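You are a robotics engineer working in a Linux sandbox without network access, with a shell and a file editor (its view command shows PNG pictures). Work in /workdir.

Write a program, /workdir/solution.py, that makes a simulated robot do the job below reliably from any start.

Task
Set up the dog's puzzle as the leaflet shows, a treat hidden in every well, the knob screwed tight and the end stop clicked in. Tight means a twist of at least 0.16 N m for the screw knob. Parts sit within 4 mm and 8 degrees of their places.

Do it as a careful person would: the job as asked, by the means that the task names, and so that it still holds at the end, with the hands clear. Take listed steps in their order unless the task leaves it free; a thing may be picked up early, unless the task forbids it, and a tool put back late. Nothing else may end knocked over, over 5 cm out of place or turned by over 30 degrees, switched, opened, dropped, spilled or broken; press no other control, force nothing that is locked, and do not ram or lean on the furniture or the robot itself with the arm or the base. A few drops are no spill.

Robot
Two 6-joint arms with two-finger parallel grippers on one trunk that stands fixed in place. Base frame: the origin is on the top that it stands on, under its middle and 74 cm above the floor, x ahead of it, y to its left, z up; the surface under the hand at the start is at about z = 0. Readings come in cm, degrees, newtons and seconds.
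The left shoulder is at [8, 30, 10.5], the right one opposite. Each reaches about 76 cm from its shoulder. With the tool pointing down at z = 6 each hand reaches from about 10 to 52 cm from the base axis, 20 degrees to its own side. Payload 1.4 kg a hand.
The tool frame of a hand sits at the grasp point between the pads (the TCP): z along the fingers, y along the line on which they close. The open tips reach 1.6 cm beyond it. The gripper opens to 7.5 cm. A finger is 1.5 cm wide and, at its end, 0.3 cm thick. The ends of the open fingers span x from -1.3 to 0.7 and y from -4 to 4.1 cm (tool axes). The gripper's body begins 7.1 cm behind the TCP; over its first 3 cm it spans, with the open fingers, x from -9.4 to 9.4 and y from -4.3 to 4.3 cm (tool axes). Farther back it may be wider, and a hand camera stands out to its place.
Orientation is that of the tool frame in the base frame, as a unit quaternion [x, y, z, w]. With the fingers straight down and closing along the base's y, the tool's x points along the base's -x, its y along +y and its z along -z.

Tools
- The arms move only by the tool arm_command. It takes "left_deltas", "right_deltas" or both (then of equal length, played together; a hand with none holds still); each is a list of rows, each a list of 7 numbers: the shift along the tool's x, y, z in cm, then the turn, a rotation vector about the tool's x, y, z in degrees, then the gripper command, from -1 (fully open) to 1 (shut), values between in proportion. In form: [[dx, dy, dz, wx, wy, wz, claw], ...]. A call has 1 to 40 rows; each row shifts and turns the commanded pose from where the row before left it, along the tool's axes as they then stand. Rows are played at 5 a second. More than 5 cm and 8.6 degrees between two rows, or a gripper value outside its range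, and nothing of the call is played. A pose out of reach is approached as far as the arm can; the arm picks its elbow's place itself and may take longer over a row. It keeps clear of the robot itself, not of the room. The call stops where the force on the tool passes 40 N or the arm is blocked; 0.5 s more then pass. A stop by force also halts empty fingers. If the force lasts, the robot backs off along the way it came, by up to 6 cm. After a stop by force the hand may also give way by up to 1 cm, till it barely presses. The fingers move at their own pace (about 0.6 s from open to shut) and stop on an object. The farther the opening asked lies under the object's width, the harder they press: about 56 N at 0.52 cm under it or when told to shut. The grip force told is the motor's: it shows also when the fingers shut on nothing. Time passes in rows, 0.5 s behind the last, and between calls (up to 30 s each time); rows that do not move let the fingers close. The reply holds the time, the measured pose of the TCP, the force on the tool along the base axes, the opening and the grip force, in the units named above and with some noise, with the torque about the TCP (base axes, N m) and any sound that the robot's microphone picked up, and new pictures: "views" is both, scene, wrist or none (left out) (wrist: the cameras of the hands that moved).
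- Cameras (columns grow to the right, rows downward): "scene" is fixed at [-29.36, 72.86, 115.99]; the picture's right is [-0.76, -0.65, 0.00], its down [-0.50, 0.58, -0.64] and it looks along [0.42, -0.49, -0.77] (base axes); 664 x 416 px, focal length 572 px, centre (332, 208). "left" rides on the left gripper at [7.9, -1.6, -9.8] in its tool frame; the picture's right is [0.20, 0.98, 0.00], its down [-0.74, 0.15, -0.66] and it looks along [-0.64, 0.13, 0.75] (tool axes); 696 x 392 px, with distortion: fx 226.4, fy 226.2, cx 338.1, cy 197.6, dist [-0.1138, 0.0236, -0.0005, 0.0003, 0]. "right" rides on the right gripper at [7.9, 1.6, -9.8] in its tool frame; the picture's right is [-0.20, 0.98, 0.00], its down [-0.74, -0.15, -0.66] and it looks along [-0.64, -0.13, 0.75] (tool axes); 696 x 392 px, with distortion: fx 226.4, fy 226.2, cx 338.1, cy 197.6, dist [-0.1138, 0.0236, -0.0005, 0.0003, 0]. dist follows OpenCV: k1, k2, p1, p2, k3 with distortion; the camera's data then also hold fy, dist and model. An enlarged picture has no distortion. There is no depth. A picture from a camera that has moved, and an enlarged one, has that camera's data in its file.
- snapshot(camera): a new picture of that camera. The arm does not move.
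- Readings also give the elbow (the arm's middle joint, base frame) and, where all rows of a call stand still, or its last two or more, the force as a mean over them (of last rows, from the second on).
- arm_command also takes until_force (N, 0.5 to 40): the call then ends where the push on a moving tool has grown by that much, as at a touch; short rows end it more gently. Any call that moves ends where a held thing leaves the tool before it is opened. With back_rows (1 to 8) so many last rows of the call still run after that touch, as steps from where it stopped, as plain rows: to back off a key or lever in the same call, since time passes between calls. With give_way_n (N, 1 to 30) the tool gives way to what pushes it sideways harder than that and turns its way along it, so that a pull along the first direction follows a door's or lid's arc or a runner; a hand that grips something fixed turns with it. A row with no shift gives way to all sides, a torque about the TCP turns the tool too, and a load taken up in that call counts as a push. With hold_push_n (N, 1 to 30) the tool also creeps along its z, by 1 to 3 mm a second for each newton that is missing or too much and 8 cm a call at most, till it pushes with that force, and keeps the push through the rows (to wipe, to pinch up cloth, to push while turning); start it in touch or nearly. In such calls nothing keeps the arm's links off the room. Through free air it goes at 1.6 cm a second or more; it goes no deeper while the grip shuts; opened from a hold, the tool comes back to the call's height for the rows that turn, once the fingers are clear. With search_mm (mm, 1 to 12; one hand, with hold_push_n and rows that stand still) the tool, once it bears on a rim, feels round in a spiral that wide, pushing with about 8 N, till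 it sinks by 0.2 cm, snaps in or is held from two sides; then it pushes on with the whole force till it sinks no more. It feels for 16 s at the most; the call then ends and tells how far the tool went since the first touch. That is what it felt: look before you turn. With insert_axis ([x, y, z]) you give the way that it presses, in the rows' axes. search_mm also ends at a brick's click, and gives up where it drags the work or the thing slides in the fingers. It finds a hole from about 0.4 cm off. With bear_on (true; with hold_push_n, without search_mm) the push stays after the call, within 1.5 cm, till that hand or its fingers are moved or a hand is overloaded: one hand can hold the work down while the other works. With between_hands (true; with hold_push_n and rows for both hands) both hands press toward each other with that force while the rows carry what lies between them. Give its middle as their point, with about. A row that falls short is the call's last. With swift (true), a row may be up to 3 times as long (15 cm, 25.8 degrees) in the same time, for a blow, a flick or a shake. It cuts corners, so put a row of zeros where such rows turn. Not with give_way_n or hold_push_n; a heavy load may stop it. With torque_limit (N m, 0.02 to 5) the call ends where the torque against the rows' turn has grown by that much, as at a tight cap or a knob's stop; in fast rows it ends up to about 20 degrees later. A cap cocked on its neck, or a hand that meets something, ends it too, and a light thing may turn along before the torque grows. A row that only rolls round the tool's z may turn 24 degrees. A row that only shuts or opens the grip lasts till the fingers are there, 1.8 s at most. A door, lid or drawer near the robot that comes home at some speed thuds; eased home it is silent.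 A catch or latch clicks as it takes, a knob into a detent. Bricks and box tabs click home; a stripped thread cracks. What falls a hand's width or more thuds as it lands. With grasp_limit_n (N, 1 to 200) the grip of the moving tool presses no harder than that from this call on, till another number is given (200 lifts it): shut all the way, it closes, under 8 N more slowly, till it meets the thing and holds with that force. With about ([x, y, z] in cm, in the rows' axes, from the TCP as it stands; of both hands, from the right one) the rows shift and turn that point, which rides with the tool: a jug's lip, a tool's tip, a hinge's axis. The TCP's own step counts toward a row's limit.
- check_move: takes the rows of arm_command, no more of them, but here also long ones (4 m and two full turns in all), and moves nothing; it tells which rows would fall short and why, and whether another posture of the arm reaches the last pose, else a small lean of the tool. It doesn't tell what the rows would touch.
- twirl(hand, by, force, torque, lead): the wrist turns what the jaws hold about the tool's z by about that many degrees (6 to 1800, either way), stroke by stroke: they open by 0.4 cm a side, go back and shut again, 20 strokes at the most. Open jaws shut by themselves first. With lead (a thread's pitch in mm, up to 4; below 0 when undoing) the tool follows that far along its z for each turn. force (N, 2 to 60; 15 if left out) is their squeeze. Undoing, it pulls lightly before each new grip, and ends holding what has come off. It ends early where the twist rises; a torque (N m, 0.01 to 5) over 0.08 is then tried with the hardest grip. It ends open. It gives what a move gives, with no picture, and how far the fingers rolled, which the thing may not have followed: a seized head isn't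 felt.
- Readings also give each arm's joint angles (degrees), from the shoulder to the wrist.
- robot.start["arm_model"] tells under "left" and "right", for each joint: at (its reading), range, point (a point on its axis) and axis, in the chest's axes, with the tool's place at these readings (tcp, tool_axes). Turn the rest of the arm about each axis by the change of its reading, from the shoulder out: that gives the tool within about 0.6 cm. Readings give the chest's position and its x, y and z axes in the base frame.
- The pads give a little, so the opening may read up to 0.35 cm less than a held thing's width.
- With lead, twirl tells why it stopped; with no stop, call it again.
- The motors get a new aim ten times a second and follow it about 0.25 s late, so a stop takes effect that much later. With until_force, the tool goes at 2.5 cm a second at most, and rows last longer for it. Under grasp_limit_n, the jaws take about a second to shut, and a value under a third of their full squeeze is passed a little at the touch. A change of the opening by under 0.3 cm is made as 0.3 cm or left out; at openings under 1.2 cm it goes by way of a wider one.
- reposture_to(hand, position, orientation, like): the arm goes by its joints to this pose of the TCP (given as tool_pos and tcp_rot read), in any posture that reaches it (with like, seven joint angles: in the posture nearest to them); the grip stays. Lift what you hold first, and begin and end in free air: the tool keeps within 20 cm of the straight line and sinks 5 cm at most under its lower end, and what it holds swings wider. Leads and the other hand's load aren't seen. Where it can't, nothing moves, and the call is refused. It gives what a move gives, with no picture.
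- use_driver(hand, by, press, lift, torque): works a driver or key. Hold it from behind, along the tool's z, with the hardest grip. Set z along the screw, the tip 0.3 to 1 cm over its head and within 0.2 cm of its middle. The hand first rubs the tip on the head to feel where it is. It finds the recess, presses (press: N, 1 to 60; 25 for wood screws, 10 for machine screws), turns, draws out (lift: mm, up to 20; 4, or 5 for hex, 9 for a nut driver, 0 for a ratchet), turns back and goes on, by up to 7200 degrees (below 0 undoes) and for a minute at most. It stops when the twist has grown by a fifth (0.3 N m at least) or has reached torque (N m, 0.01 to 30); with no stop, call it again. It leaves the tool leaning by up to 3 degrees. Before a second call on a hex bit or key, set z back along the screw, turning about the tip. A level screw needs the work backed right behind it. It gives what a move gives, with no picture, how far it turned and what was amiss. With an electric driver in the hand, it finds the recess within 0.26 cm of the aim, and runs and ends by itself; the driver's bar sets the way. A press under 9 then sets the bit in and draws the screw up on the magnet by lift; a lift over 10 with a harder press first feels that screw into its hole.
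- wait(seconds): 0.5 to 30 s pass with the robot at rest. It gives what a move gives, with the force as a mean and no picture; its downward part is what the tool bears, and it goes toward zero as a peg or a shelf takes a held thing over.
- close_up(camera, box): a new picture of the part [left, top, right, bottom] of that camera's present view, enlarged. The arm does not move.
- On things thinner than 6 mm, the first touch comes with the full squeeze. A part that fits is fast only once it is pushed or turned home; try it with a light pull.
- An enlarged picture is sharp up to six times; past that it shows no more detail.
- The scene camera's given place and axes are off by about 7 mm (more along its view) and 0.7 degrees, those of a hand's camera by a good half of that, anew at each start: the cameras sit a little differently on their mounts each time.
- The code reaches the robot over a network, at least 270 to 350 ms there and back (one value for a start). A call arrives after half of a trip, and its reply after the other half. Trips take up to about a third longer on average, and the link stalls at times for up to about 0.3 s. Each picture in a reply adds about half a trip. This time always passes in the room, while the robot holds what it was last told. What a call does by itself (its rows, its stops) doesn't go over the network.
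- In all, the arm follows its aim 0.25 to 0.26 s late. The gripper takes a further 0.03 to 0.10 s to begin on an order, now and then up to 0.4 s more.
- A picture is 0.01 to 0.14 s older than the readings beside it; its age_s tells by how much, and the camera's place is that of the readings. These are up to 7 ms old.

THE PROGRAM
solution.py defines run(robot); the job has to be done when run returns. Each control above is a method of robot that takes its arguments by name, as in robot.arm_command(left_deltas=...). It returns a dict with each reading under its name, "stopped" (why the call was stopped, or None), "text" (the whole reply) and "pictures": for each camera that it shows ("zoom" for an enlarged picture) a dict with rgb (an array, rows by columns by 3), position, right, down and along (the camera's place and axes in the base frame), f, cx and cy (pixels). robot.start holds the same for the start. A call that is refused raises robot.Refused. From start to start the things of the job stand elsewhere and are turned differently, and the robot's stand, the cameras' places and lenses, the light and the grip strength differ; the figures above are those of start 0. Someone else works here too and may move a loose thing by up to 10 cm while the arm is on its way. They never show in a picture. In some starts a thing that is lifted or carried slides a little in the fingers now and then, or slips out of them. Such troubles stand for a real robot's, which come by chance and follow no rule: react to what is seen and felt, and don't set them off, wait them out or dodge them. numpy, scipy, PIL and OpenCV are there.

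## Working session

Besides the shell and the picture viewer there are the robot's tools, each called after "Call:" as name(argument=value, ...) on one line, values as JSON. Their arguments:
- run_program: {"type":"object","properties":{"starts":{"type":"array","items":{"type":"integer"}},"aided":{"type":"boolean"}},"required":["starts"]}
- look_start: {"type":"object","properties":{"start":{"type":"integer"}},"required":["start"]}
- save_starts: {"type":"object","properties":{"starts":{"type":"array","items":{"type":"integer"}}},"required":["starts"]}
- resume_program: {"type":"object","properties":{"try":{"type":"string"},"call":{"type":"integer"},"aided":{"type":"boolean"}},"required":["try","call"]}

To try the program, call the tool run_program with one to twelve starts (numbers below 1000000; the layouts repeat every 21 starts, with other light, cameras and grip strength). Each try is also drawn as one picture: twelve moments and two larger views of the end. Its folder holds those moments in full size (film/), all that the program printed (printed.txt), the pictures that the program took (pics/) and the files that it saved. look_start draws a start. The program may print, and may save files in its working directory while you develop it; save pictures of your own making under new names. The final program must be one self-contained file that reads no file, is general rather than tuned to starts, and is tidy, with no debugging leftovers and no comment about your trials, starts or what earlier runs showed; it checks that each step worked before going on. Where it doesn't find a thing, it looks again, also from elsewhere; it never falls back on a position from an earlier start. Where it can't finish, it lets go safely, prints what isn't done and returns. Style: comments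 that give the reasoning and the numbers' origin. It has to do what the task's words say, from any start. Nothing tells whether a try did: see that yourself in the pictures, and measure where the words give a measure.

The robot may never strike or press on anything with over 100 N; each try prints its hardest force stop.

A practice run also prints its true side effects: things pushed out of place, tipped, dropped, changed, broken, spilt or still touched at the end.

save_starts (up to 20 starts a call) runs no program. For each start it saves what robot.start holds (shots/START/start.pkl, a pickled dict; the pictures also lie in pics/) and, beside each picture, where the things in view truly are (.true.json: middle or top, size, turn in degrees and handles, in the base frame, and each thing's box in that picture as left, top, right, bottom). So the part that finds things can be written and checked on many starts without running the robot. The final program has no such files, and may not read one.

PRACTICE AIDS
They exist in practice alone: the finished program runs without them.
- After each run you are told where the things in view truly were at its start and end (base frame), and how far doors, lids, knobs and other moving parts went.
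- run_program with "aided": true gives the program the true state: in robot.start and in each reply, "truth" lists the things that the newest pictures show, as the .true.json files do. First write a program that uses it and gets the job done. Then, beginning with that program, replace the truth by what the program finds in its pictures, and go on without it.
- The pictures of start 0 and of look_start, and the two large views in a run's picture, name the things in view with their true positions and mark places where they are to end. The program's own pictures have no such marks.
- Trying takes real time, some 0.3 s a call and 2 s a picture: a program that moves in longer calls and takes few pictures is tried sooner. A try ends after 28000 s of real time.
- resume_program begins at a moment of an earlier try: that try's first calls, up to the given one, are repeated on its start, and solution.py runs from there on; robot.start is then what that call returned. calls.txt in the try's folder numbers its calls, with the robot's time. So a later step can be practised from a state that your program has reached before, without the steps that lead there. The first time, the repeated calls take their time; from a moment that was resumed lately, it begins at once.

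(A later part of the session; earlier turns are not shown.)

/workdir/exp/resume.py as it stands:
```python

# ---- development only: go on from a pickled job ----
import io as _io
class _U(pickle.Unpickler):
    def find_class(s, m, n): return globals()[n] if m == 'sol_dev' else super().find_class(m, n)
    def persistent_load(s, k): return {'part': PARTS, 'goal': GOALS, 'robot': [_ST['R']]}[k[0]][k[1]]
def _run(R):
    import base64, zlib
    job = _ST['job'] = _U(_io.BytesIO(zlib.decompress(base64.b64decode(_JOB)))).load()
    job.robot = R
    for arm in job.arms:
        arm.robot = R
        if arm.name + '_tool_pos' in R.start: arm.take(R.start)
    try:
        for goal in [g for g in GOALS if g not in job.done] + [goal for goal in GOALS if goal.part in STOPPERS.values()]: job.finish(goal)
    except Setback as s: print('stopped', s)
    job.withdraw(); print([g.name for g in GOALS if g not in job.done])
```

```bash
cd /workdir; cat tmp/t40.py; echo ------; cat tmp/t29.py; echo ------; cat tools/rerun.py; echo -----; cat exp/trace.py; echo ----; cat tools/build_resume.sh; cat runs/026_start35/dbg.txt | tail -60 | cut -c1-220
```

```text
from rerun import *
job=job_at('026_start35',465); w=job.world; pl=job.planner; pl.shunned=[]
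print([(u.part.name,u.middle.round(0),round(float(u.quality),2),round(u.distance),round(lean_of(u.pose))) for u in w.loose])
t=Thing(KNOB,pose(rz(0),[-.6,-8.2,0])); h=w.heights(t)
EQ=[(ConvexHull(m[:,:2]).equations,m[:,2].max()) for m in MAST]
for arm in job.arms:
  rows=[]
  for y in range(0,360,12):
    for l in range(-42,50,4):
        T=t.pose@grasp_pose(KNOB,y,l); q=arm.solve(T,3)
        if q is None or arm.solve(shift(z=3.45)@T,3) is None: continue
        tips,body,links=arm.skin(q,4.85); allp=np.vstack([tips,body,links])
        # true clearance to the unpadded mast
        from scipy.spatial import ConvexHull
        hi=arm.solve(shift(z=3.45)@T,3); allp=np.vstack([allp,*arm.skin(hi,4.85)])
        d=min(np.maximum((allp[:,:2]@e[:,:2].T+e[:,2]).max(1),allp[:,2]-top).min() for e,top in EQ)
        room=min(pl.off_the_arms(arm,qq,4.85) for qq in (q,hi))
        if d>-.3 and room>-.3 and body[:,2].min()>.5: rows.append((min(d,room),y,l,d,room,body[:,2].min(),pl.cost(arm,T,4.85,h,3.45),q.round(0)))
  for r in sorted(rows,key=lambda r:-r[0])[:22]: print(arm.name,'yaw %d lean %d mast %.1f room %.1f low %.1f cost %.1f'%r[1:7],r[7])
------
from rerun import *
import time
def desc(thing,p):
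    return p.arm and (p.arm.name,'cost %.1f lean %.0f'%(p.cost,-np.degrees(np.arcsin((thing.pose@p.grasp)[2,0]))),None if p.halfway is None else (p.halfway[:2,3],round(lean_of(p.halfway))))
def trial(job,goal,thing):
    pl=job.planner; pl.barred=[]; pl.shunned=[]; t0=time.time()
    for a in job.arms: a.held=None; a.q=pl.tucked(a,-90*a.link.sign); a.gap=goal.part.width+SLACK
    placing=pl.goal_costs(goal); p=pl.plan(thing,placing,.5); print(thing.pose[:3,3],desc(thing,p),'%.1fs'%(time.time()-t0))
    if not p.arm: return
    arm=p.arm; T=thing.pose@p.grasp; q=arm.solve(shift(z=rise_over(thing,T))@T,1); t0=time.time()
    w=pl.route(arm,q); print('  q',q.round(0),'route in',w and len(w),'%.1fs'%(time.time()-t0))
    arm.q=q; arm.held=Thing(thing.part,inv(p.grasp)); arm.gap=p.width; t0=time.time()
    if thing in job.world.loose: job.world.loose.remove(thing)
    P=p.halfway if p.halfway is not None else job.world.board@goal.entry@pl.best_turn(arm,goal)[0]
    q=arm.solve(job.tool_for(arm,P,P[2,3]+1.5 if p.halfway is not None else goal.hover),1)
    w=pl.route(arm,q); print('  q',q.round(0),'route out',w and len(w),'%.1fs'%(time.time()-t0))
    return p
if __name__=='__main__':
    job=job_at('020_start14',472); w=job.world
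    t=Thing(KNOB,pose(rz(yaw_of(job.held_pose(job.arms[1]))),[-.4,-8.2,0])); w.loose.append(t); trial(job,GOALS[16],t)
    job=job_at('020_start15',461); w=job.world
    t=min(w.likeliest(KNOB),key=lambda t:norm(t.middle-[57,2,1])); t.quality=1; trial(job,GOALS[16],t)
    job=job_at('020_start16',411); w=job.world
    t=Thing(END_STOP,pose(rz(72),[47.6,30.6,0])@END_STOP.resting(rx(39))); w.loose.append(t); print(t.middle)
    for yaw in (72,80,90,100):
        t=Thing(END_STOP,pose(rz(yaw),[47.9,30.6,0])@END_STOP.resting(rx(39))); p=trial(job,GOALS[13],t)
        if p and p.halfway is not None: trial(job,GOALS[13],Thing(END_STOP,p.halfway))
    from why import hmap
    ims=[]
    for r,c in (('020_start14',472),('020_start15',461),('020_start16',411)):
        w=job_at(r,c).world; hmap(w,'/workdir/tmp/m1.png'); im=cv2.imread('/workdir/tmp/m1.png')[...,::-1].copy()
        hull=cv2.convexHull(COARSE.points[w.bare][:,:2].astype(np.float32))[:,0]
        cv2.polylines(im,[np.c_[(90-hull[:,1])*4,(80-hull[:,0])*4].astype(np.int32)],True,(255,0,255),2); ims.append(im)
    sheet(ims,2)
------
"""rerun.py RUN CALL: replays a run's replies through the job up to a call; pickles the job to tmp/job_RUN_CALL.pkl"""
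from dev import *
import pickle
class Stop(BaseException): pass
class Fake:
    class Refused(Exception): pass
    def __init__(s, run, upto):
        s.L=[e for e in load(run) if e[0]!='note']; s.i=0; s.upto=upto; s.start=s.fix(s.L[0][2])
    def fix(s,r): return dict(r,pictures={k:unpack(p) for k,p in (r.get('pictures') or {}).items()})
    def __getattr__(s,n):
        if n.startswith('__'): raise AttributeError(n)
        def g(**k):
            s.i+=1
            if s.i>s.upto or s.i>=len(s.L): raise Stop()
            name,kk,r=s.L[s.i]
            if name!=n: print('DIVERGED at',s.i,n,name); raise Stop()
            return s.fix(r)
        return g
class P(pickle.Pickler):
    def persistent_id(s,o):
        if isinstance(o,Part): 
            for i,p in enumerate(PARTS):
                if o is p: return ('part',i)
        if isinstance(o,Goal): return ('goal',GOALS.index(o))
        if isinstance(o,Fake): return ('robot',0)
class U(pickle.Unpickler):
    def persistent_load(s,k): return {'part':PARTS,'goal':GOALS,'robot':[None]}[k[0]][k[1]]
def job_at(run,call):
    import os
    f='/workdir/tmp/job_%s_%d.pkl'%(run,call)
    if os.path.exists(f): return U(open(f,'rb')).load()
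    job=Job(Fake(run,call))
    try:
        job.begin()
        for g in GOALS: job.finish(g)
    except (Stop,Setback) as e: print('ended',repr(e),job.robot.i)
    P(open(f,'wb')).dump(job); return job
if __name__=='__main__': job_at(sys.argv[1],int(sys.argv[2]))
-----

# ---- development only: tracing by monkeypatch ----
import time as _time, traceback as _tb, os as _os
np.set_printoptions(suppress=True, linewidth=200, precision=2)
_LOG = open('dbg.txt', 'w'); _ST = {'n': 0, 'R': None, 'job': None, 'img': 0}
def _now():
    L = _ST['R'].log if _ST['R'] else []
    t = next((r['time'] for n, k, r in L[::-1] if r and 'time' in r), 0)
    return '[%d %.0f]' % (sum(n != 'note' for n, k, r in L) - 1, t)
def log(*a): print(_now(), *a, file=_LOG, flush=True)
def _wrap(owner, name, after=None, before=None):
    f = getattr(owner, name) if owner else globals()[name]
    def g(*a, **k):
        if before: before(*a, **k)
        r = f(*a, **k)
        if after: after(r, *a, **k)
        return r
    if owner: setattr(owner, name, g)
    else: globals()[name] = g
def _truth(part, P):
    for n, k, r in _ST['R'].log[::-1]:
        if r and r.get('truth'):
            c = [t for t in r['truth'] if part.name in t['name'] and 'centre' in t]
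            if not c: return None
            m = apply(P, [0, 0, part.height / 2]); t = min(c, key=lambda t: norm(m - t['centre']))
            return (m - t['centre']).round(2), round(float(wrap(yaw_of(P) - t['yaw'], part.period)), 1) if part.period else 0, t['tilt']
def _pic(view, edges, T, tag, more=None):
    im = np.ascontiguousarray(view.rgb.astype(np.uint8))
    for e, t, c in [(edges, T, (255, 0, 255))] + (more or []):
        for u in view.pixels(apply(t, e.point)): cv2.circle(im, (int(u[0] + .5), int(u[1] + .5)), 1, c, -1)
    cv2.putText(im, _now() + tag, (4, 14), 0, .5, (255, 0, 0), 1)
    _os.makedirs('dbg', exist_ok=True); _ST['img'] += 1
    cv2.imwrite('dbg/%03d.jpg' % _ST['img'], im[..., ::-1], [cv2.IMWRITE_JPEG_QUALITY, 85]); return _ST['img']
def _after_measure(fit, view, part, P, prior, gap=None):
    n = _pic(view, part_edges(view, part, fit.T, gap), fit.T, ' %s %.2f' % (part.name, fit.share))
    if view.arm: _ST['R'].note('measure', part=PARTS.index(part), P=P, prior=prior, gap=gap, pose=view.pose, mount=view.mount, vgap=view.gap, white=view.white, T=fit.T, n=n, sunk=bool(view.sunk), board=_ST['job'].world.board)
    log('    measure #%d' % n, part.name, '%d/%d' % (fit.count, fit.expected), 'step', to_step(inv(P) @ view.pose @ fit.T), 'z %.2f' % (view.pose @ fit.T)[2, 3], 'vs truth', _truth(part, view.pose @ fit.T))
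_wrap(None, 'measure', _after_measure)
_wrap(None, 'blend', lambda r, view, fit, P, prior: log('    blend', to_step(inv(P) @ r[0]), 'surprise %.1f' % r[1]))
def _before_update(cal, predict, fit):
    log('    update %d/%d surprise %.1f' % (fit.count, fit.expected, cal.surprise(predict, fit)), to_step(inv(predict()[0]) @ fit.T))
_wrap(Calibration, 'update', before=_before_update)
_wrap(World, 'see_board', lambda r, w, v: None if r else log('    see_board', r))
_wrap(World, 'search_board', lambda r, w, v, d: log('  search_board', r, w.calibration.x[:3]))
def _things(job):
    w = job.world; log('board', w.calibration.x[:3])
    for t in sorted(w.loose, key=lambda t: t.part.name): log('   loose', t.part.name, t.pose[:3, 3].round(1), '%.0f q%.2f d%.0f' % (yaw_of(t.pose), t.quality, t.distance), 'lean %.0f' % lean_of(t.pose), 'TALL' * int(w.tall()[COARSE.index(t.middle)]))
    h = w.heights().widened[0]; _os.makedirs('dbg', exist_ok=True); _ST['img'] += 1
    im = cv2.applyColorMap(np.clip(np.sqrt(h) * 70, 0, 255).astype(np.uint8), cv2.COLORMAP_JET)
    im[cv2.resize((~w.bare).astype(np.uint8), h.shape[::-1], interpolation=0) * (h == 0) > 0] = 90
    cv2.imwrite('dbg/%03d.jpg' % _ST['img'], im[::-1, ::-1]); log('map #%d' % _ST['img'])
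_wrap(Job, 'begin', lambda r, job: _things(job))
_wrap(Planner, 'plan', lambda p, pl, thing, placing, *a: log('  plan', thing.part.name, thing.pose[:3, 3].round(1), 'tilt %.0f' % lean_of(thing.pose), p.arm and (p.arm.name, 'cost %.1f lean %.0f' % (p.cost, -np.degrees(np.arcsin((thing.pose @ p.grasp)[2, 0])))), None if p.halfway is None else (p.halfway[:2, 3], round(lean_of(p.halfway)))))
_wrap(Job, 'finish', before=lambda job, goal: log('GOAL', goal.name))
_wrap(Job, 'align', lambda r, job, arm, T, within: log('    align', (arm.tool() - T)[:3, 3]))
def _force(arm): return np.array(arm.reply.get(arm.name + '_mean force', arm.reply[arm.name + '_contact_force'])).round(0)
_wrap(Job, 'sink', lambda r, job, arm, P, foot: log('    sink to %.2f got %.2f' % (foot, r), 'off', (job.held_pose(arm) - P)[:2, 3], 'F', _force(arm), 'gap', arm.gap))
def _seat(r, job, view, goal, fit, miss):
    P = job.world.board @ goal.pose; pts = apply(P, np.vstack([ring(r_, 1.35, n=int(12 * r_) + 1) for r_ in (0, .4, .8, 1.2, 1.6)]))
    ok = view.sees(pts) & ~view.sunk(pts); c = view.read(view.maps[goal.part.colour], view.project(pts))
    log('    SEAT', goal.name, '%d/%d' % (fit.count, fit.expected), miss, 'filled', filled(view, goal.part, P), 'disc %.2f of %d' % (c[ok].mean() if ok.any() else -1, ok.sum()))
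_wrap(Job, 'trace_seat', _seat)
_wrap(Job, 'shows_seated', lambda r, job, goal: log('    shows_seated', r))
_wrap(Job, 'pass_rim', lambda r, job, arm, P, rim, misses, press: log('    RIM', arm.held.part.name, rim, 'missed', len(misses), *misses[-5:], 'IN' if r is not None else 'out', (job.held_pose(arm) - P)[:2, 3] @ job.world.board[:2, :2]))
_wrap(Planner, 'pusher', lambda r, pl, part, a, b: log('  pusher', r[0] and (r[0].name, round(yaw_of(r[1] @ pose(ry(180)))), round(180 - lean_of(r[1])))))
def _followed(r, arm, postures, **k):
    if r or k.get('until_force') or k.get('rest') == 3: log('    FOLLOW', k, 'tool', apply(inv(_ST['job'].world.board), arm.tool()[:3, 3]), _force(arm), (r or '')[:150])
_wrap(Arm, 'follow', _followed)
_wrap(Arm, 'press', lambda r, arm, q, force: log('    press', force, 'F', _force(arm), 'moved', (arm.tool() - arm.tool(q))[:3, 3], r))
_wrap(Job, 'release', before=lambda job, arm: log('    release at', apply(inv(job.world.board), job.held_pose(arm)[:3, 3]), _force(arm)))
_wrap(Arm, 'grip', lambda r, arm, *a, **k: log('    grip', a, 'gap', arm.gap, 'force', arm.reply[arm.name + '_grasp_force']))
def _said(r, arm, reply):
    keys = set(reply) | {'pictures'}
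    extra = [l for l in reply.get('text', '').split('\n') if l.strip() and l.split(':')[0].strip() not in keys and not l.startswith('stops so')]
    odd = {k: v for k, v in reply.items() if ('out of reach' in k or not k.startswith(('left', 'right', 'chest'))) and k not in ('time', 'text', 'pictures', 'truth', 'arm_model', 'stops so far') and v}
    if extra or odd: log('    SAID', odd, ' | '.join(extra)[:500])
_wrap(Arm, 'take', _said)
_wrap(Job, 'trace_stroke', lambda r, job, arm, stopped, total, foot: log('    stroke total %.0f foot %.2f' % (total, foot), 'tool', apply(inv(job.world.board), arm.tool()[:3, 3]), 'lag %.1f' % (arm.aim[5] - arm.q[5]), 'T', arm.reply[arm.name + '_torque'], 'F', _force(arm), 'gap', arm.gap, stopped))
_t0 = Job.tighten
def _tighten(arm, postures):
    r = _t0(arm, postures); log('    tighten', r, 'twist', arm.twist, 'lag %.1f' % (arm.aim[5] - arm.q[5]), 'gap', arm.gap); return r
Job.tighten = staticmethod(_tighten)
_wrap(Planner, 'viewpoint', lambda r, pl, spot: log('  viewpoint', spot, r[0] and r[0].name))
_wrap(Job, 'recover', before=lambda job: log('  recover', job.planner.active.name, job.planner.active.gap, job.planner.active.held and job.planner.active.held.part.name))
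_wrap(Setback, '__init__', before=lambda s, *a: log('SETBACK', *a))
_wrap(Job, '__init__', lambda r, job, robot: _ST.update(job=job))
_run = run
def run(robot):
    R = _ST['R'] = Rec(robot); t0 = _time.process_time()
    try: _run(R)
    except Exception: log(_tb.format_exc()); print(_tb.format_exc()[-300:])
    log('END cpu %.0f' % (_time.process_time() - t0)); R.save()
----
#!/bin/bash
# build_resume.sh RUN CALL
cd /workdir
PYTHONPATH=tools:tmp:$PYTHONPATH python3 - $1 $2 <<'P'
from rerun import *
import io,base64,zlib
job=job_at(sys.argv[1],int(sys.argv[2]))
for a in job.arms:
    a.lens.rgb=a.lens.rgb[:2,:2]; a.reply={k:v for k,v in a.reply.items() if k not in('pictures','truth')}; a.lens.__dict__.pop('free',None)
b=io.BytesIO(); P(b).dump(job)
open('/workdir/tmp/jobdata.py','w').write('_JOB=%r\n'%base64.b64encode(zlib.compress(b.getvalue())).decode())
P
tools/build.sh exp/trace.py tmp/jobdata.py exp/resume.py; ls -la solution.py
[471 1063]     grip (4.9,) gap 4.9 force 0.2
[471 1063]   plan screw knob [ 53.8 -21.5   0. ] tilt 0 ('right', 'cost 17.4 lean 12') (array([7. , 8.5]), 0)
[475 1088]     see_board None
[475 1088] SETBACK it isn't where it was
[475 1088]   recover right 4.9 None
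[478 1093]     grip (4.9,) gap 4.9 force 0.0
[478 1093]   plan screw knob [ -8.3 -17.3   1.5] tilt 90 ('right', 'cost 8.4 lean -8') (array([ 33.5, -42. ]), 29)
[480 1106]     SAID {'right hand out of reach, approached as far as the arm can': 'row 2 (row 2: joint 4 at its end (1 is at the shoulder); short by 1.1 cm and 2.0 degrees)'} 
[480 1106]     FOLLOW {'rest': 2} tool [ 19.02 -10.52  16.91] [-1.  6.  3.] row 2 (row 2: joint 4 at its end (1 is at the shoulder); short by 1.1 cm and 2.0 degrees)
[480 1106] SETBACK row 2 (row 2: joint 4 at its end (1 is at the shoulder); short by 1.1 cm and 2.0 degrees)
[481 1108]   recover right 4.9 None
[484 1112]     grip (4.9,) gap 4.9 force 0.1
[484 1112]   plan screw knob [ -8.3 -17.3   1.5] tilt 90 ('right', 'cost 11.4 lean -8') (array([ 33.5, -42. ]), 29)
[485 1122]     SAID {'right hand out of reach, approached as far as the arm can': "row 34 (row 34: the arm would meet the robot's body; short by 0.4 cm and 2.0 degrees)"} 
[485 1122]     FOLLOW {'rest': 2} tool [ 27.64 -23.84  14.36] [ 1. -2. -4.] row 34 (row 34: the arm would meet the robot's body; short by 0.4 cm and 2.0 degrees)
[485 1122] SETBACK row 34 (row 34: the arm would meet the robot's body; short by 0.4 cm and 2.0 degrees)
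[486 1124]   recover right 4.9 None
[489 1128]     grip (4.9,) gap 4.9 force 0.1
[489 1128]   plan screw knob [ -8.3 -17.3   1.5] tilt 90 ('right', 'cost 14.4 lean -8') (array([ 33.5, -42. ]), 29)
[490 1132]     SAID {'right hand out of reach, approached as far as the arm can': "row 4 (row 4: the arm would meet the robot's body; short by 1.4 cm and 2.0 degrees)"} 
[490 1132]     FOLLOW {'rest': 2} tool [ 27.37 -25.8   14.34] [ 1. -3. -4.] row 4 (row 4: the arm would meet the robot's body; short by 1.4 cm and 2.0 degrees)
[490 1132] SETBACK row 4 (row 4: the arm would meet the robot's body; short by 1.4 cm and 2.0 degrees)
[491 1134]   recover right 4.9 None
[494 1138]     grip (4.9,) gap 4.9 force 0.0
[494 1138]   plan screw knob [ -8.3 -17.3   1.5] tilt 90 ('right', 'cost 17.4 lean -8') (array([ 33.5, -42. ]), 29)
[496 1152]     SAID {'right hand out of reach, approached as far as the arm can': "row 14 (row 14: the arm would meet the robot's body; short by 0.6 cm and 6.0 degrees)"} 
[496 1152]     FOLLOW {'rest': 2} tool [ 28.37 -28.45  14.29] [ 1. -2. -0.] row 14 (row 14: the arm would meet the robot's body; short by 0.6 cm and 6.0 degrees)
[496 1152] SETBACK row 14 (row 14: the arm would meet the robot's body; short by 0.6 cm and 6.0 degrees)
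[497 1155]   recover right 4.9 None
[500 1159]     grip (4.9,) gap 4.9 force 0.0
[500 1159]   plan screw knob [ -8.3 -17.3   1.5] tilt 90 ('right', 'cost 20.4 lean -8') (array([ 33.5, -42. ]), 29)
[502 1165]     see_board None
[502 1165] SETBACK it isn't where it was
[502 1165]   recover right 4.9 None
[505 1170]     grip (4.9,) gap 4.9 force 0.1
[505 1170]   plan screw knob [-0.5 -8.1  0. ] tilt 0 ('right', 'cost 22.3 lean -30') (array([  7.5, -12.5]), 0)
[506 1172]     SAID {'right hand out of reach, approached as far as the arm can': "row 2 (row 2: the arm would meet the robot's body; short by 0.9 cm and 0.0 degrees)"} 
[506 1172]     FOLLOW {'rest': 2} tool [ 28.44 -29.11  10.06] [ 0. -0. -2.] row 2 (row 2: the arm would meet the robot's body; short by 0.9 cm and 0.0 degrees)
[506 1172] SETBACK row 2 (row 2: the arm would meet the robot's body; short by 0.9 cm and 0.0 degrees)
[507 1173]   recover right 4.9 None
[510 1177]     grip (4.9,) gap 4.9 force 0.1
[510 1177]   plan screw knob [-0.5 -8.1  0. ] tilt 0 ('right', 'cost 24.9 lean -30') (array([  7.5, -12.5]), 0)
[511 1179]     SAID {'right hand out of reach, approached as far as the arm can': "row 2 (row 2: the arm would meet the robot's body; short by 0.5 cm and 0.0 degrees)"} 
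[511 1179]     FOLLOW {'rest': 2} tool [ 28.34 -29.18  10.69] [ 0. -0. -3.] row 2 (row 2: the arm would meet the robot's body; short by 0.5 cm and 0.0 degrees)
[511 1179] SETBACK row 2 (row 2: the arm would meet the robot's body; short by 0.5 cm and 0.0 degrees)
[512 1180]   recover right 4.9 None
[515 1184]     grip (4.9,) gap 4.9 force 0.0
[515 1184]   plan screw knob [-0.5 -8.1  0. ] tilt 0 ('right', 'cost 27.8 lean -30') (array([  7.5, -12.5]), 0)
[516 1186]     SAID {'right hand out of reach, approached as far as the arm can': "row 2 (row 2: the arm would meet the robot's body; short by 1.0 cm and 0.0 degrees)"} 
[516 1186]     FOLLOW {'rest': 2} tool [ 28.32 -29.34  11.15] [ 0.  1. -1.] row 2 (row 2: the arm would meet the robot's body; short by 1.0 cm and 0.0 degrees)
[516 1186] SETBACK row 2 (row 2: the arm would meet the robot's body; short by 1.0 cm and 0.0 degrees)
[517 1187]   recover right 4.9 None
[520 1191]     grip (4.9,) gap 4.9 force 0.1
[520 1191]   plan screw knob [-0.5 -8.1  0. ] tilt 0 ('right', 'cost 30.8 lean -30') (array([  7.5, -12.5]), 0)
[521 1193]     SAID {'right hand out of reach, approached as far as the arm can': "row 2 (row 2: the arm would meet the robot's body; short by 0.8 cm and 0.0 degrees)"} 
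[521 1193]     FOLLOW {'rest': 2} tool [ 28.34 -29.45  11.42] [ 1. -0. -3.] row 2 (row 2: the arm would meet the robot's body; short by 0.8 cm and 0.0 degrees)
[521 1193] SETBACK row 2 (row 2: the arm would meet the robot's body; short by 0.8 cm and 0.0 degrees)
[522 1195] SETBACK screw knob: row 2 (row 2: the arm would meet the robot's body; short by 0.8 cm and 0.0 degrees)
[522 1195] SETBACK there is no way for the arm
[522 1195] END cpu 155
```

```bash
cd /workdir; grep -n "GOAL screw" runs/026_start35/dbg.txt; awk '/GOAL screw/{f=1} f' runs/026_start35/dbg.txt | head -60 | cut -c1-200; grep "loose screw" runs/026_start35/dbg.txt; cat exp/resume.py; cat exp/rec.py
```

```text
534:[458 1012] GOAL screw knob
[458 1012] GOAL screw knob
[458 1012]   plan screw knob [-0.4 -8.6  0. ] tilt 0 ('right', 'cost 18.2 lean -30') (array([  7.5, -12.5]), 0)
[464 1052]     see_board None
[465 1052]     measure #60 screw knob 111/133 step [ 0.09 -0.02  0.48  0.11 -0.12  4.62] z 0.48 vs truth (array([-1.43,  0.72,  0.48]), 16.6, 0)
[465 1052]     measure #61 screw knob 109/133 step [ 0.04 -0.02  0.28 -0.06  0.02 -2.34] z 0.28 vs truth (array([-1.47,  0.71,  0.28]), -14.3, 0)
[465 1052]     measure #62 screw knob 108/133 step [ 0.07 -0.06  0.48 -0.   -0.14 16.66] z 0.48 vs truth (array([-1.42,  0.72,  0.48]), 16.7, 0)
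[465 1052]     blend [-0.03  0.02  0.05 -0.   -0.    0.04] surprise 2.1
[465 1052]   plan screw knob [-0.6 -8.2  0. ] tilt 0 None None
[465 1052] SETBACK no hand can take it to its place
[465 1052]   recover right 4.9 None
[468 1059]     grip (4.9,) gap 4.9 force 0.1
[468 1059]   plan screw knob [32.5 19.6  4.8] tilt 90 None None
[468 1059] SETBACK no hand can take it to its place
[468 1059]   recover right 4.9 None
[471 1063]     grip (4.9,) gap 4.9 force 0.2
[471 1063]   plan screw knob [ 53.8 -21.5   0. ] tilt 0 ('right', 'cost 17.4 lean 12') (array([7. , 8.5]), 0)
[475 1088]     see_board None
[475 1088] SETBACK it isn't where it was
[475 1088]   recover right 4.9 None
[478 1093]     grip (4.9,) gap 4.9 force 0.0
[478 1093]   plan screw knob [ -8.3 -17.3   1.5] tilt 90 ('right', 'cost 8.4 lean -8') (array([ 33.5, -42. ]), 29)
[480 1106]     SAID {'right hand out of reach, approached as far as the arm can': 'row 2 (row 2: joint 4 at its end (1 is at the shoulder); short by 1.1 cm and 2.0 degrees)'} 
[480 1106]     FOLLOW {'rest': 2} tool [ 19.02 -10.52  16.91] [-1.  6.  3.] row 2 (row 2: joint 4 at its end (1 is at the shoulder); short by 1.1 cm and 2.0 degrees)
[480 1106] SETBACK row 2 (row 2: joint 4 at its end (1 is at the shoulder); short by 1.1 cm and 2.0 degrees)
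[481 1108]   recover right 4.9 None
[484 1112]     grip (4.9,) gap 4.9 force 0.1
[484 1112]   plan screw knob [ -8.3 -17.3   1.5] tilt 90 ('right', 'cost 11.4 lean -8') (array([ 33.5, -42. ]), 29)
[485 1122]     SAID {'right hand out of reach, approached as far as the arm can': "row 34 (row 34: the arm would meet the robot's body; short by 0.4 cm and 2.0 degrees)"} 
[485 1122]     FOLLOW {'rest': 2} tool [ 27.64 -23.84  14.36] [ 1. -2. -4.] row 34 (row 34: the arm would meet the robot's body; short by 0.4 cm and 2.0 degrees)
[485 1122] SETBACK row 34 (row 34: the arm would meet the robot's body; short by 0.4 cm and 2.0 degrees)
[486 1124]   recover right 4.9 None
[489 1128]     grip (4.9,) gap 4.9 force 0.1
[489 1128]   plan screw knob [ -8.3 -17.3   1.5] tilt 90 ('right', 'cost 14.4 lean -8') (array([ 33.5, -42. ]), 29)
[490 1132]     SAID {'right hand out of reach, approached as far as the arm can': "row 4 (row 4: the arm would meet the robot's body; short by 1.4 cm and 2.0 degrees)"} 
[490 1132]     FOLLOW {'rest': 2} tool [ 27.37 -25.8   14.34] [ 1. -3. -4.] row 4 (row 4: the arm would meet the robot's body; short by 1.4 cm and 2.0 degrees)
[490 1132] SETBACK row 4 (row 4: the arm would meet the robot's body; short by 1.4 cm and 2.0 degrees)
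[491 1134]   recover right 4.9 None
[494 1138]     grip (4.9,) gap 4.9 force 0.0
[494 1138]   plan screw knob [ -8.3 -17.3   1.5] tilt 90 ('right', 'cost 17.4 lean -8') (array([ 33.5, -42. ]), 29)
[496 1152]     SAID {'right hand out of reach, approached as far as the arm can': "row 14 (row 14: the arm would meet the robot's body; short by 0.6 cm and 6.0 degrees)"} 
[496 1152]     FOLLOW {'rest': 2} tool [ 28.37 -28.45  14.29] [ 1. -2. -0.] row 14 (row 14: the arm would meet the robot's body; short by 0.6 cm and 6.0 degrees)
[496 1152] SETBACK row 14 (row 14: the arm would meet the robot's body; short by 0.6 cm and 6.0 degrees)
[497 1155]   recover right 4.9 None
[500 1159]     grip (4.9,) gap 4.9 force 0.0
[500 1159]   plan screw knob [ -8.3 -17.3   1.5] tilt 90 ('right', 'cost 20.4 lean -8') (array([ 33.5, -42. ]), 29)
[502 1165]     see_board None
[502 1165] SETBACK it isn't where it was
[502 1165]   recover right 4.9 None
[505 1170]     grip (4.9,) gap 4.9 force 0.1
[505 1170]   plan screw knob [-0.5 -8.1  0. ] tilt 0 ('right', 'cost 22.3 lean -30') (array([  7.5, -12.5]), 0)
[506 1172]     SAID {'right hand out of reach, approached as far as the arm can': "row 2 (row 2: the arm would meet the robot's body; short by 0.9 cm and 0.0 degrees)"} 
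[506 1172]     FOLLOW {'rest': 2} tool [ 28.44 -29.11  10.06] [ 0. -0. -2.] row 2 (row 2: the arm would meet the robot's body; short by 0.9 cm and 0.0 degrees)
[506 1172] SETBACK row 2 (row 2: the arm would meet the robot's body; short by 0.9 cm and 0.0 degrees)
[507 1173]   recover right 4.9 None
[510 1177]     grip (4.9,) gap 4.9 force 0.1
[510 1177]   plan screw knob [-0.5 -8.1  0. ] tilt 0 ('right', 'cost 24.9 lean -30') (array([  7.5, -12.5]), 0)
[511 1179]     SAID {'right hand out of reach, approached as far as the arm can': "row 2 (row 2: the arm would meet the robot's body; short by 0.5 cm and 0.0 degrees)"} 
[511 1179]     FOLLOW {'rest': 2} tool [ 28.34 -29.18  10.69] [ 0. -0. -3.] row 2 (row 2: the arm would meet the robot's body; short by 0.5 cm and 0.0 degrees)
[511 1179] SETBACK row 2 (row 2: the arm would meet the robot's body; short by 0.5 cm and 0.0 degrees)
[512 1180]   recover right 4.9 None
[35 172]    loose screw knob [ 47.4 -38.9   1.5] -120 q0.63 d36 lean 90 
[35 172]    loose screw knob [-0.4 -8.6  0. ] 24 q0.91 d33 lean 0 

# ---- development only: go on from a pickled job ----
import io as _io
class _U(pickle.Unpickler):
    def find_class(s, m, n): return globals()[n] if m == 'sol_dev' else super().find_class(m, n)
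    def persistent_load(s, k): return {'part': PARTS, 'goal': GOALS, 'robot': [_ST['R']]}[k[0]][k[1]]
def _run(R):
    import base64, zlib
    job = _ST['job'] = _U(_io.BytesIO(zlib.decompress(base64.b64decode(_JOB)))).load()
    job.robot = R
    for arm in job.arms:
        arm.robot = R
        if arm.name + '_tool_pos' in R.start: arm.take(R.start)
    try:
        for goal in [g for g in GOALS if g not in job.done] + [goal for goal in GOALS if goal.part in STOPPERS.values()]: job.finish(goal)
    except Setback as s: print('stopped', s)
    job.withdraw(); print([g.name for g in GOALS if g not in job.done])
import pickle, cv2
class Rec:
    """development only: records every call and reply"""
    def __init__(s, robot):
        s.r = robot; s.start = robot.start; s.Refused = robot.Refused; s.log = [('start', {}, s._pack(robot.start))]
    def _pack(s, r):
        if not isinstance(r, dict): return r
        d = dict(r)
        if d.get('pictures'):
            d['pictures'] = {k: {**{a: b for a, b in p.items() if a != 'rgb'}, 'png': cv2.imencode('.png', p['rgb'])[1].tobytes()} for k, p in d['pictures'].items()}
        return d
    def __getattr__(s, n):
        f = getattr(s.r, n)
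        def g(**k):
            r = f(**k); s.log.append((n, k, s._pack(r))); return r
        return g
    def note(s, tag, **k):
        s.log.append(('note', dict(k, tag=tag), None))
    def save(s):
        pickle.dump(s.log, open('log.pkl', 'wb'))
```

```bash
cd /workdir; cat src/c_vision.py
```

```text
# ---------------------------------------------------------------------------
# Seeing: colours, outlines, and fitting a shape's pose to a picture's edges.
# ---------------------------------------------------------------------------

# Each colour as log(R/G), log(B/G) and log(G), all relative to the table top,
# which takes out a camera's gain and cast; then how far it scatters along its
# hue's ray, across it and in brightness.
COLOURS = {
    'table': (0.00, 0.00, -0.05, 0.07, 0.07, 0.30),
    'white': (0.16, -0.13, 0.30, 0.07, 0.06, 0.20),
    'black': (0.10, -0.07, -1.30, 0.12, 0.10, 0.35),
    'wood': (0.32, -0.39, 0.00, 0.10, 0.06, 0.45),
    'shade': (0.43, -0.53, -0.75, 0.08, 0.06, 0.35),
    'treat': (0.60, -0.68, -0.45, 0.11, 0.06, 0.40),
    'orange': (0.78, -1.07, -0.35, 0.20, 0.08, 0.45),
    'yellow': (0.36, -1.20, 0.00, 0.28, 0.08, 0.45),
    'red': (1.08, -0.18, -0.85, 0.22, 0.09, 0.50),
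    'green': (-0.55, -0.55, -0.30, 0.18, 0.08, 0.45),
    'teal': (-0.68, -0.11, -0.20, 0.20, 0.07, 0.45),
    'blue': (-0.41, 0.43, -0.60, 0.13, 0.08, 0.45),
    'purple': (0.44, 0.57, -0.90, 0.16, 0.09, 0.50),
}
GREY = (0.16, -0.16, -0.30, 0.06, 0.05, 0.22)   # white in the shade


class View:
    """A picture with its camera. `told` is the camera's pose as the robot gives it, `pose` the
    best estimate; `blocked` are the pieces (camera frame) of the hand that stand in the way."""

    def __init__(self, picture, white=None):
        self.rgb = picture['rgb'].astype(np.float32)
        self.size = np.array(self.rgb.shape[1::-1])
        self.focal = np.array([picture['f'], picture.get('fy', picture['f'])])
        self.centre = np.array([picture['cx'], picture['cy']]) - 0.5
        self.dist = np.array(picture.get('dist', np.zeros(5)), float)
        axes = np.array([picture['right'], picture['down'], picture['along']], float).T
        self.told = pose(Rotation.from_matrix(axes).as_matrix(), picture['position'])
        self.pose = self.told
        self.white = self.table_colour() if white is None else white
        self.zoom = self.focal[0] / 226
        self.arm = None
        self.blocked = []
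        self.sunk = None   # tells which points (base frame) the board hides

    def pixels(self, P):
        """Pixels of points in the camera's frame; far outside for points behind it."""
        z = np.maximum(P[..., 2], 1e-3)
        x, y = np.clip(P[..., 0] / z, -9, 9), np.clip(P[..., 1] / z, -9, 9)
        k1, k2, p1, p2, _ = self.dist
        r = x * x + y * y
        gain = 1 + r * (k1 + r * k2)
        xy = np.stack([x * gain + 2 * p1 * x * y + p2 * (r + 2 * x * x),
                       y * gain + 2 * p2 * x * y + p1 * (r + 2 * y * y)], -1)
        return xy * self.focal + self.centre

    def project(self, P):
        return self.pixels(apply(inv(self.pose), P))

    def rays(self, uv):
        """Directions in the camera's frame, with z = 1."""
        uv = np.asarray(uv, float)
        ray = np.concatenate([(uv - self.centre) / self.focal, np.ones(uv.shape[:-1] + (1,))], -1)
        for _ in range(25 if self.dist.any() else 0):
            ray[..., :2] += 0.8 * (uv - self.pixels(ray)) / self.focal
        return ray

    def at_height(self, uv, z):
        d = self.rays(uv) @ self.pose[:3, :3].T
        return self.pose[:3, 3] + d * ((z - self.pose[2, 3]) / np.minimum(d[..., 2:], -1e-3))

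    def shows(self, uv, margin=3):
        return ((uv >= margin) & (uv <= self.size - 1 - margin)).all(-1)

    @staticmethod
    def read(image, uv):
        uv = uv.astype(np.float32)
        flat = uv.reshape(-1, uv.shape[-2], 2)
        out = cv2.remap(image, flat, None, cv2.INTER_LINEAR, borderMode=cv2.BORDER_REPLICATE)
        return out.reshape(uv.shape[:-1] + image.shape[2:])

    def table_colour(self):
        """The bluish half of the brighter pixels where the table should be."""
        x, y = np.meshgrid(np.arange(0, 55.0), np.arange(-60, 60.0))
        uv = self.project(np.c_[x.ravel(), y.ravel(), np.zeros(x.size)])
        uv = uv[self.shows(uv)].astype(int)
        rgb = self.rgb[uv[:, 1], uv[:, 0]] + 4
        rgb = rgb[rgb[:, 1] > np.percentile(rgb[:, 1], 30)]
        blueness = rgb[:, 2] / rgb[:, 0]
        return np.median(rgb[blueness >= np.percentile(blueness, 55)], 0)

    @property
    @lru_cache(maxsize=2)   # they take up 15 MB a picture
    def maps(self):
        """How well each pixel goes with each colour (0 to 1); 'dark' is falling log brightness."""
        log = np.log((cv2.GaussianBlur(self.rgb, (0, 0), 0.7) + 4) / self.white.astype(np.float32))
        a, b, g = log[..., 0] - log[..., 1], log[..., 2] - log[..., 1], log[..., 1]

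        def score(ca, cb, cg, along, across, bright):
            ua, ub = map(float, unit(np.array([ca + 1e-6, cb])))
            d = ((((a - ca) * ua + (b - cb) * ub) / along) ** 2
                 + (((a - ca) * ub - (b - cb) * ua) / across) ** 2 + ((g - cg) / bright) ** 2)
            return (1 + d / 8) ** -4

        scores, grey = {name: score(*colour) for name, colour in COLOURS.items()}, score(*GREY)
        total = sum(scores.values()) + 1e-5
        maps = {name: one / total for name, one in scores.items()}
        maps['pale'] = (scores['white'] + grey) / (total + grey)
        maps['wood'] += maps.pop('shade')
        maps['warm'] = maps['orange'] + maps['treat']
        maps['bright'] = 1.5 * g + 0.5 * (a + b)
        maps['dark'] = -maps['bright']
        return maps

    @cached_property
    def free(self):
        """The pixels that the hand leaves free, worked out for every third one."""
        grid = np.stack(np.meshgrid(*(np.arange(1.0, n, 3) for n in self.size)), -1)
        hidden = covered(self.rays(grid.reshape(-1, 2)), self.blocked, 0.015).reshape(grid.shape[:2])
        return cv2.resize(hidden.astype(np.uint8), tuple(self.size), interpolation=cv2.INTER_NEAREST) == 0

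    def sees(self, P, margin=3):
        """Which of these points (base frame) are in the picture and not behind the hand."""
        uv = self.project(P)
        u, v = np.moveaxis(np.clip(uv, 0, self.size - 1).astype(int), -1, 0)
        return self.shows(uv, margin) & self.free[v, u]


def flat(P):
    return P[:, :2] / np.maximum(P[:, 2:], 0.05)


def hull(P):
    """Indices of the corners that outline a convex piece (camera frame), anticlockwise."""
    return cv2.convexHull(flat(P).astype(np.float32), returnPoints=False).ravel()


def covered(points, pieces, margin=0.0):
    """Which points appear within the outline of one of the pieces (all in the camera's frame)."""
    xy, out = flat(points), np.zeros(len(points), bool)
    for piece in pieces:
        if piece[:, 2].max() < 0.5:
            continue
        corners = flat(piece)[hull(piece)]
        if len(corners) > 2:
            along = unit(np.roll(corners, -1, 0) - corners)
            normal = np.c_[along[:, 1], -along[:, 0]]
            out |= ((xy @ normal.T - (corners * normal).sum(1)).max(1) < margin)
    return out


class Edges:
    """Samples on a shape's edges: each has a point, a direction along the edge, one that
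    leads out of its colour, and that colour's name. A wall mirrors the ground and may lose its
    colour, so at the edges of a wall any step in the picture counts."""

    def __init__(self, point=(), along=(), out=(), colour=(), wall=False):
        self.point, self.along, self.out = (np.reshape(a, (-1, 3)) for a in (point, along, out))
        self.colour = np.broadcast_to(np.asarray(colour, 'U8'), len(self.point))
        self.wall = np.broadcast_to(wall, len(self.point))

    def __add__(self, other):
        return Edges(*(np.concatenate([a, b]) for a, b in zip(vars(self).values(), vars(other).values())))

    def __getitem__(self, keep):
        return Edges(*(a[keep] for a in vars(self).values()))

    def __len__(self):
        return len(self.point)


def circle_edges(radius, z, centre, colour, n=40):
    out = ring(1.0, 0.0, n=n)
    return Edges(ring(radius, z, centre, n), np.cross([0, 0, 1.0], out), out, colour)


def line_edges(a, b, out, colour, step=0.6):
    a, b = np.array(a, float), np.array(b, float)
    n = max(int(norm(b - a) / step), 1)
    points = a + (b - a) * ((np.arange(n) + 0.5) / n)[:, None]
    return Edges(points, np.tile(unit(b - a), (n, 1)), np.tile(out, (n, 1)), colour)


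def outline(pieces, T, colour, step=0.2):
    """The silhouette of a solid made of convex pieces, with T its pose in the camera's frame."""
    seen = [apply(T, piece) for piece in pieces]
    eye = inv(T)[:3, 3]
    edges = Edges()
    for i, piece in enumerate(pieces):
        corners = piece[hull(seen[i])]
        sides = np.roll(corners, -1, 0) - corners
        ends = np.cumsum(norm(sides))
        s = np.arange(step / 2, ends[-1], step)
        k = np.searchsorted(ends, s)
        along = unit(sides[k])
        points = corners[k] + sides[k] - along * (ends[k] - s)[:, None]
        found = Edges(points, along, unit(np.cross(along, points - eye)), colour)
        edges = edges + found[~covered(apply(T, points), seen[:i] + seen[i + 1:], 0.002)]
    return edges


def edge_pixels(view, edges, T):
    """Where the samples fall in the picture, and the edges' outward normals there."""
    uv = view.pixels(apply(T, edges.point))
    along = unit(view.pixels(apply(T, edges.point + 0.01 * edges.along)) - uv)
    normal = np.c_[along[:, 1], -along[:, 0]]
    out = view.pixels(apply(T, edges.point + 0.01 * edges.out)) - uv
    return uv, normal * np.where((out * normal).sum(1) < 0, -1, 1)[:, None]


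def find_edges(view, edges, uv, normal, reach):
    """How far along each normal the edge really lies (pixels), and whether there is one.

    The colour map says which edge it is; the peak of the plain RGB gradient beside it says
    where, since a threshold on blurred colours would lie off the true edge."""
    t = np.arange(-reach - 4, reach + 4.1, 0.5)
    line = uv[:, None] + normal[:, None] * t[None, :, None]
    side = np.c_[normal[:, 1], -normal[:, 0]][:, None]
    rgb = sum(view.read(view.rgb, line + k * side) for k in (-1, 0, 1)) / 3
    slope, drop = np.zeros((2, *line.shape[:2]))
    slope[:, 2:-2] = norm(rgb[:, 4:] - rgb[:, :-4] + rgb[:, 3:-1] - rgb[:, 1:-3])
    for name in np.unique(edges.colour):
        member = view.read(view.maps[name], line[edges.colour == name])
        drop[edges.colour == name, 6:-6] = np.minimum(member[:, :-12] - member[:, 12:], 1)
    drop[edges.wall] = 0.7 + 0.3 * drop[edges.wall]
    peak = (slope >= np.roll(slope, 1, 1)) & (slope > np.roll(slope, -1, 1))
    peak &= (drop > 0.25) & (slope > 8) & (np.abs(t) <= reach)
    score = peak * drop * np.sqrt(slope) * np.exp(-0.7 * (t / reach) ** 2)
    k, rows = np.clip(score.argmax(1), 1, len(t) - 2), np.arange(len(uv))
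    a, b, c = slope[rows, k - 1], slope[rows, k], slope[rows, k + 1]
    offset = t[k] + 0.25 * (a - c) / np.minimum(a - 2 * b + c, -1e-6)
    good = score[rows, k] > 0
    return np.where(good, offset, 0.0), good


def pixel_jacobian(view, points, normal, T):
    """How the samples move along their normals with a small step of the shape."""
    P = apply(T, points)
    uv = view.pixels(P)
    g = np.stack([((view.pixels(P + 1e-3 * T[:3, i]) - uv) * normal).sum(1) for i in range(3)], 1) * 1e3
    return np.c_[g, np.radians(np.cross(points, g))]


@dataclass
class Fit:
    """A shape's pose in the camera's frame."""

    T: np.ndarray
    information: np.ndarray = None  # what the picture alone knows of it, in the shape's frame
    count: int = 0                  # edge samples that the picture bears out
    share: float = 0.0              # their share of
    expected: int = 0               # those that should show


def coarse_pose(view, edges_of, T, prior):
    """Search the prior's range for the pose whose edges part the colours best: ever narrower
    rounds of random poses, each drawn round the best of the round before."""
    rng = np.random.default_rng(0)
    mean, cov, precision = np.zeros(6), prior * 1.5, np.linalg.inv(prior)
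    for width, count in ((5, 2500), (4, 800), (3, 500), (2, 400)):
        at = T @ from_step(mean)
        edges = edges_of(at)
        edges = edges[view.shows(view.pixels(apply(at, edges.point)), -20)]
        edges = edges[rng.permutation(len(edges))[:200]]
        if len(edges) < 8:
            break
        normal = edge_pixels(view, edges, at)[1] * width * view.zoom ** 0.5
        steps = rng.multivariate_normal(mean, cov, count)
        R = Rotation.from_rotvec(steps[:, 3:], degrees=True).as_matrix()
        uv = view.pixels(apply(T, edges.point @ R.transpose(0, 2, 1) + steps[:, None, :3]))
        def step_in(image, k):
            return view.read(image, uv[:, k] - normal[k]) - view.read(image, uv[:, k] + normal[k])

        drop = np.zeros(uv.shape[:2], np.float32)
        for name in np.unique(edges.colour):
            drop[:, edges.colour == name] = step_in(view.maps[name], edges.colour == name)
        if edges.wall.any():
            drop[:, edges.wall] = 0.8 * np.tanh(norm(step_in(view.rgb, edges.wall)) / 30)
        score = (np.clip(drop, -0.5, 1) * view.shows(uv, 0)).mean(1)
        score -= 0.002 * ((steps @ precision) * steps).sum(1)
        best = steps[np.argsort(-score)[:20]]
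        mean = best[0]
        cov = 0.5 * np.cov(best.T) + 0.03 * cov
    return T @ from_step(mean)


def fit_pose(view, edges_of, T0, prior, T=None, reaches=(8, 5, 3, 2)):
    """Robust least squares on the edges, held to T0 by the covariance `prior`."""
    T = T0 if T is None else T
    precision = np.linalg.inv(prior)
    fit = Fit(T)
    for reach in reaches:
        edges = edges_of(T)
        edges = edges[view.shows(view.pixels(apply(T, edges.point)), 5)]
        if len(edges) < 8:
            return Fit(T)
        uv, normal = edge_pixels(view, edges, T)
        offset, good = find_edges(view, edges, uv, normal, reach)
        target = uv + normal * offset[:, None]
        # Neighbouring samples share their errors, so together they count as 40 of 0.5 px.
        worth = min(1.0, 40 / len(edges)) / 0.5 ** 2
        for _ in range(4):
            miss = ((target - view.pixels(apply(T, edges.point))) * normal).sum(1)
            weight = worth * good / (1 + (miss / (0.3 * reach)) ** 2) ** 2
            J = pixel_jacobian(view, edges.point, normal, T)
            information = J.T @ (J * weight[:, None])
            pull = J.T @ (weight * miss) - precision @ to_step(inv(T0) @ T)
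            T = T @ from_step(np.linalg.solve(information + precision, pull))
        near = good & (np.abs(miss) < view.zoom ** 0.5)
        fit = Fit(T, information, int(near.sum()), float(near.mean()), len(edges))
    return fit


def part_edges(view, part, T, gap=None):
    """The edges of a part that the hand doesn't hide; `gap` is the opening that holds it."""
    # The table is black, too, in deep shade; it is still brighter than a black part.
    # A sheen gives orange the treats' colour.
    colour = {'black': 'dark', 'orange': 'warm', 'white': 'pale'}.get(part.colour, part.colour)
    edges = outline(part.pieces, T, colour, part.radius / 16)
    eye = inv(T)[:3, 3]
    if part.face and eye[2] > part.height:
        # The walls under its main face that are turned to the camera have an upper edge too.
        faces = [piece[np.isclose(piece[:, 2], part.face)] for piece in part.pieces
                 if np.isclose(piece[:, 2].max(), part.face)]
        taller = [apply(T, piece) for piece in part.pieces if piece[:, 2].max() > part.face + 0.01]
        crease = outline(faces, T, colour, part.radius / 16)
        edges += crease[(crease.out[:, 2] < 0) & ~covered(apply(T, crease.point), taller, 0.01)]
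        edges.wall = (edges.point[:, 2] < part.face + 0.01) & (edges.out[:, 2] < 0.02)
        # The two edges of a wall that shows less than 6 pixels high can't be told apart.
        high = -edges.out[:, 2] * min(part.face, 1.0) * view.focal[0] / norm(eye)
        edges = edges[~(edges.wall & (high > 1.5) & (high < 6))]
        edges.wall = edges.wall | (part is SPACER)   # it is steel, and mirrors on all sides
    for radius, z, centre in part.holes if eye[2] > part.height else ():
        # Over a hole's near rim one sees what lies beneath, under its far rim its darker wall.
        rim = circle_edges(radius, z, centre, part.colour, int(20 * radius) + 12)
        rim.out = -rim.out
        through = (((eye - rim.point) * rim.out).sum(1) < 0) & (radius > z)
        rim.colour = np.where(through, part.colour, 'bright')
        taller = [apply(T, piece) for piece in part.pieces if piece[:, 2].max() > z]
        edges = edges + rim[~covered(apply(T, rim.point), taller, 0.01)]
    P = apply(T, edges.point)
    hidden = covered(P, view.blocked, 0.008)
    if gap is not None and part.colour != 'black':
        # What is held shows in front of a finger where the ray passes between the two.
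        camera, held = view.mount[:3, 3], apply(view.mount, P)
        at_front = np.clip((camera[0] - FINGER_FRONT) / (camera[0] - held[:, 0]), 0, 1)
        passing = camera[1] + (held[:, 1] - camera[1]) * at_front
        hidden &= np.maximum(np.abs(passing), np.abs(held[:, 1])) > gap / 2 - 0.1
    if view.sunk:
        hidden |= view.sunk(apply(view.pose, P))
    return edges[~hidden]


def sketch(view, part, T, window):
    """A part's silhouette in a window of the picture."""
    rows, columns = window
    mask = np.zeros((rows.stop - rows.start, columns.stop - columns.start), np.uint8)
    shapes = [(piece, 1) for piece in part.pieces]
    shapes += [(ring(0.85 * radius, z, centre, 16), 0) for radius, z, centre in part.holes if radius > z]
    for corners, value in shapes:
        uv = np.clip(view.pixels(apply(T, corners)) - [columns.start, rows.start], -2000, 2000)
        cv2.fillConvexPoly(mask, cv2.convexHull((uv * 8).astype(np.int32)), value, shift=3)
    return mask > 0


def window_round(view, uv, pad):
    low = np.clip(uv.min(0) - pad, 0, view.size - 1).astype(int)
    high = np.clip(uv.max(0) + pad, low + 1, view.size).astype(int)
    return slice(low[1], high[1]), slice(low[0], high[0])


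def filled(view, part, P):
    """How much of a part's silhouette at the pose P has its colour; None if too little shows."""
    if view.sees(apply(P, part.corners)).mean() < 0.6:
        return None
    window = window_round(view, view.project(apply(P, part.corners)), 2)
    drawn = sketch(view, part, inv(view.pose) @ P, window) & view.free[window]
    return view.maps[part.colour][window][drawn].mean() if drawn.any() else None


def grown(view, core, window):
    """Blur mixes a thing's rim into other colours. This is its blob out to where the mix is even,
    and the band round it."""
    rgb = view.rgb[window]
    near, far = (cv2.dilate(core.astype(np.uint8), np.ones((n, n), np.uint8)) > 0 for n in (5, 11))
    inner, outer = (cv2.GaussianBlur(rgb * m, (0, 0), 2.5) / (cv2.GaussianBlur(m, (0, 0), 2.5)[..., None] + 1e-6)
                    for m in (core[..., None].astype(np.float32), (~near)[..., None].astype(np.float32)))
    free = view.free[window]
    return (core | near & (norm(rgb - inner) < norm(rgb - outer))) & free, far & ~near & free


def match_blob(view, part, blob, window, P):
    """Shift a part over the table till its silhouette lies on a blob; its pose and the overlap."""
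    corner = np.array([window[1].start, window[0].start])
    middle = apply(P, part.corners.mean(0))[2]
    want = view.at_height(np.argwhere(blob).mean(0)[::-1] + corner, middle)
    for last in (False, False, True):
        whole = sketch(view, part, inv(view.pose) @ P, window)
        drawn = whole & view.free[window]
        if not drawn.any():
            return P, 0.0
        if not last:
            P = shift(*want - view.at_height(np.argwhere(drawn).mean(0)[::-1] + corner, middle)) @ P
    showing = view.sees(apply(P, part.corners), 0).mean()
    return P, (drawn & blob).sum() / (drawn | blob).sum() * min(1.0, 0.3 + showing)


def measure(view, part, P, prior, gap=None):
    """Fit a part that lies near the pose P (base frame)."""
    edges_of = partial(part_edges, view, part, gap=gap)
    T = inv(view.pose) @ P
    # A wide search can mistake one rim for another, so narrow ones have their say first.
    fit = Fit(T)
    for width in (0, 0.1, 0.35, 1.0):
        start = coarse_pose(view, edges_of, T, prior * width ** 2) if width else T
        fit = max(fit, fit_pose(view, edges_of, T, prior, start, (6, 4, 3, 2)), key=lambda f: f.count * f.share)
        if width and fit.share > 0.88:
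            break
    if fit.count:
        # Its distance is judged by its size, which is known to about 1 %.
        eye = inv(fit.T)[:3, 3]
        doubt = spread(0.01, 0.01, 0.01, 1, 1, 0.3)
        doubt[:3, :3] += np.outer(eye, eye) * 0.01 ** 2
        fit.information = np.linalg.solve(np.eye(6) + fit.information @ doubt, fit.information)
    return fit


def blend(view, fit, P, prior):
    """The likeliest pose given a fit and the belief (P, prior), and how far the two disagree,
    as a squared Mahalanobis distance."""
    miss = to_step(inv(P) @ view.pose @ fit.T)
    pull = np.linalg.solve(np.eye(6) + fit.information @ prior, fit.information @ miss)
    return P @ from_step(prior @ pull), miss @ pull
```

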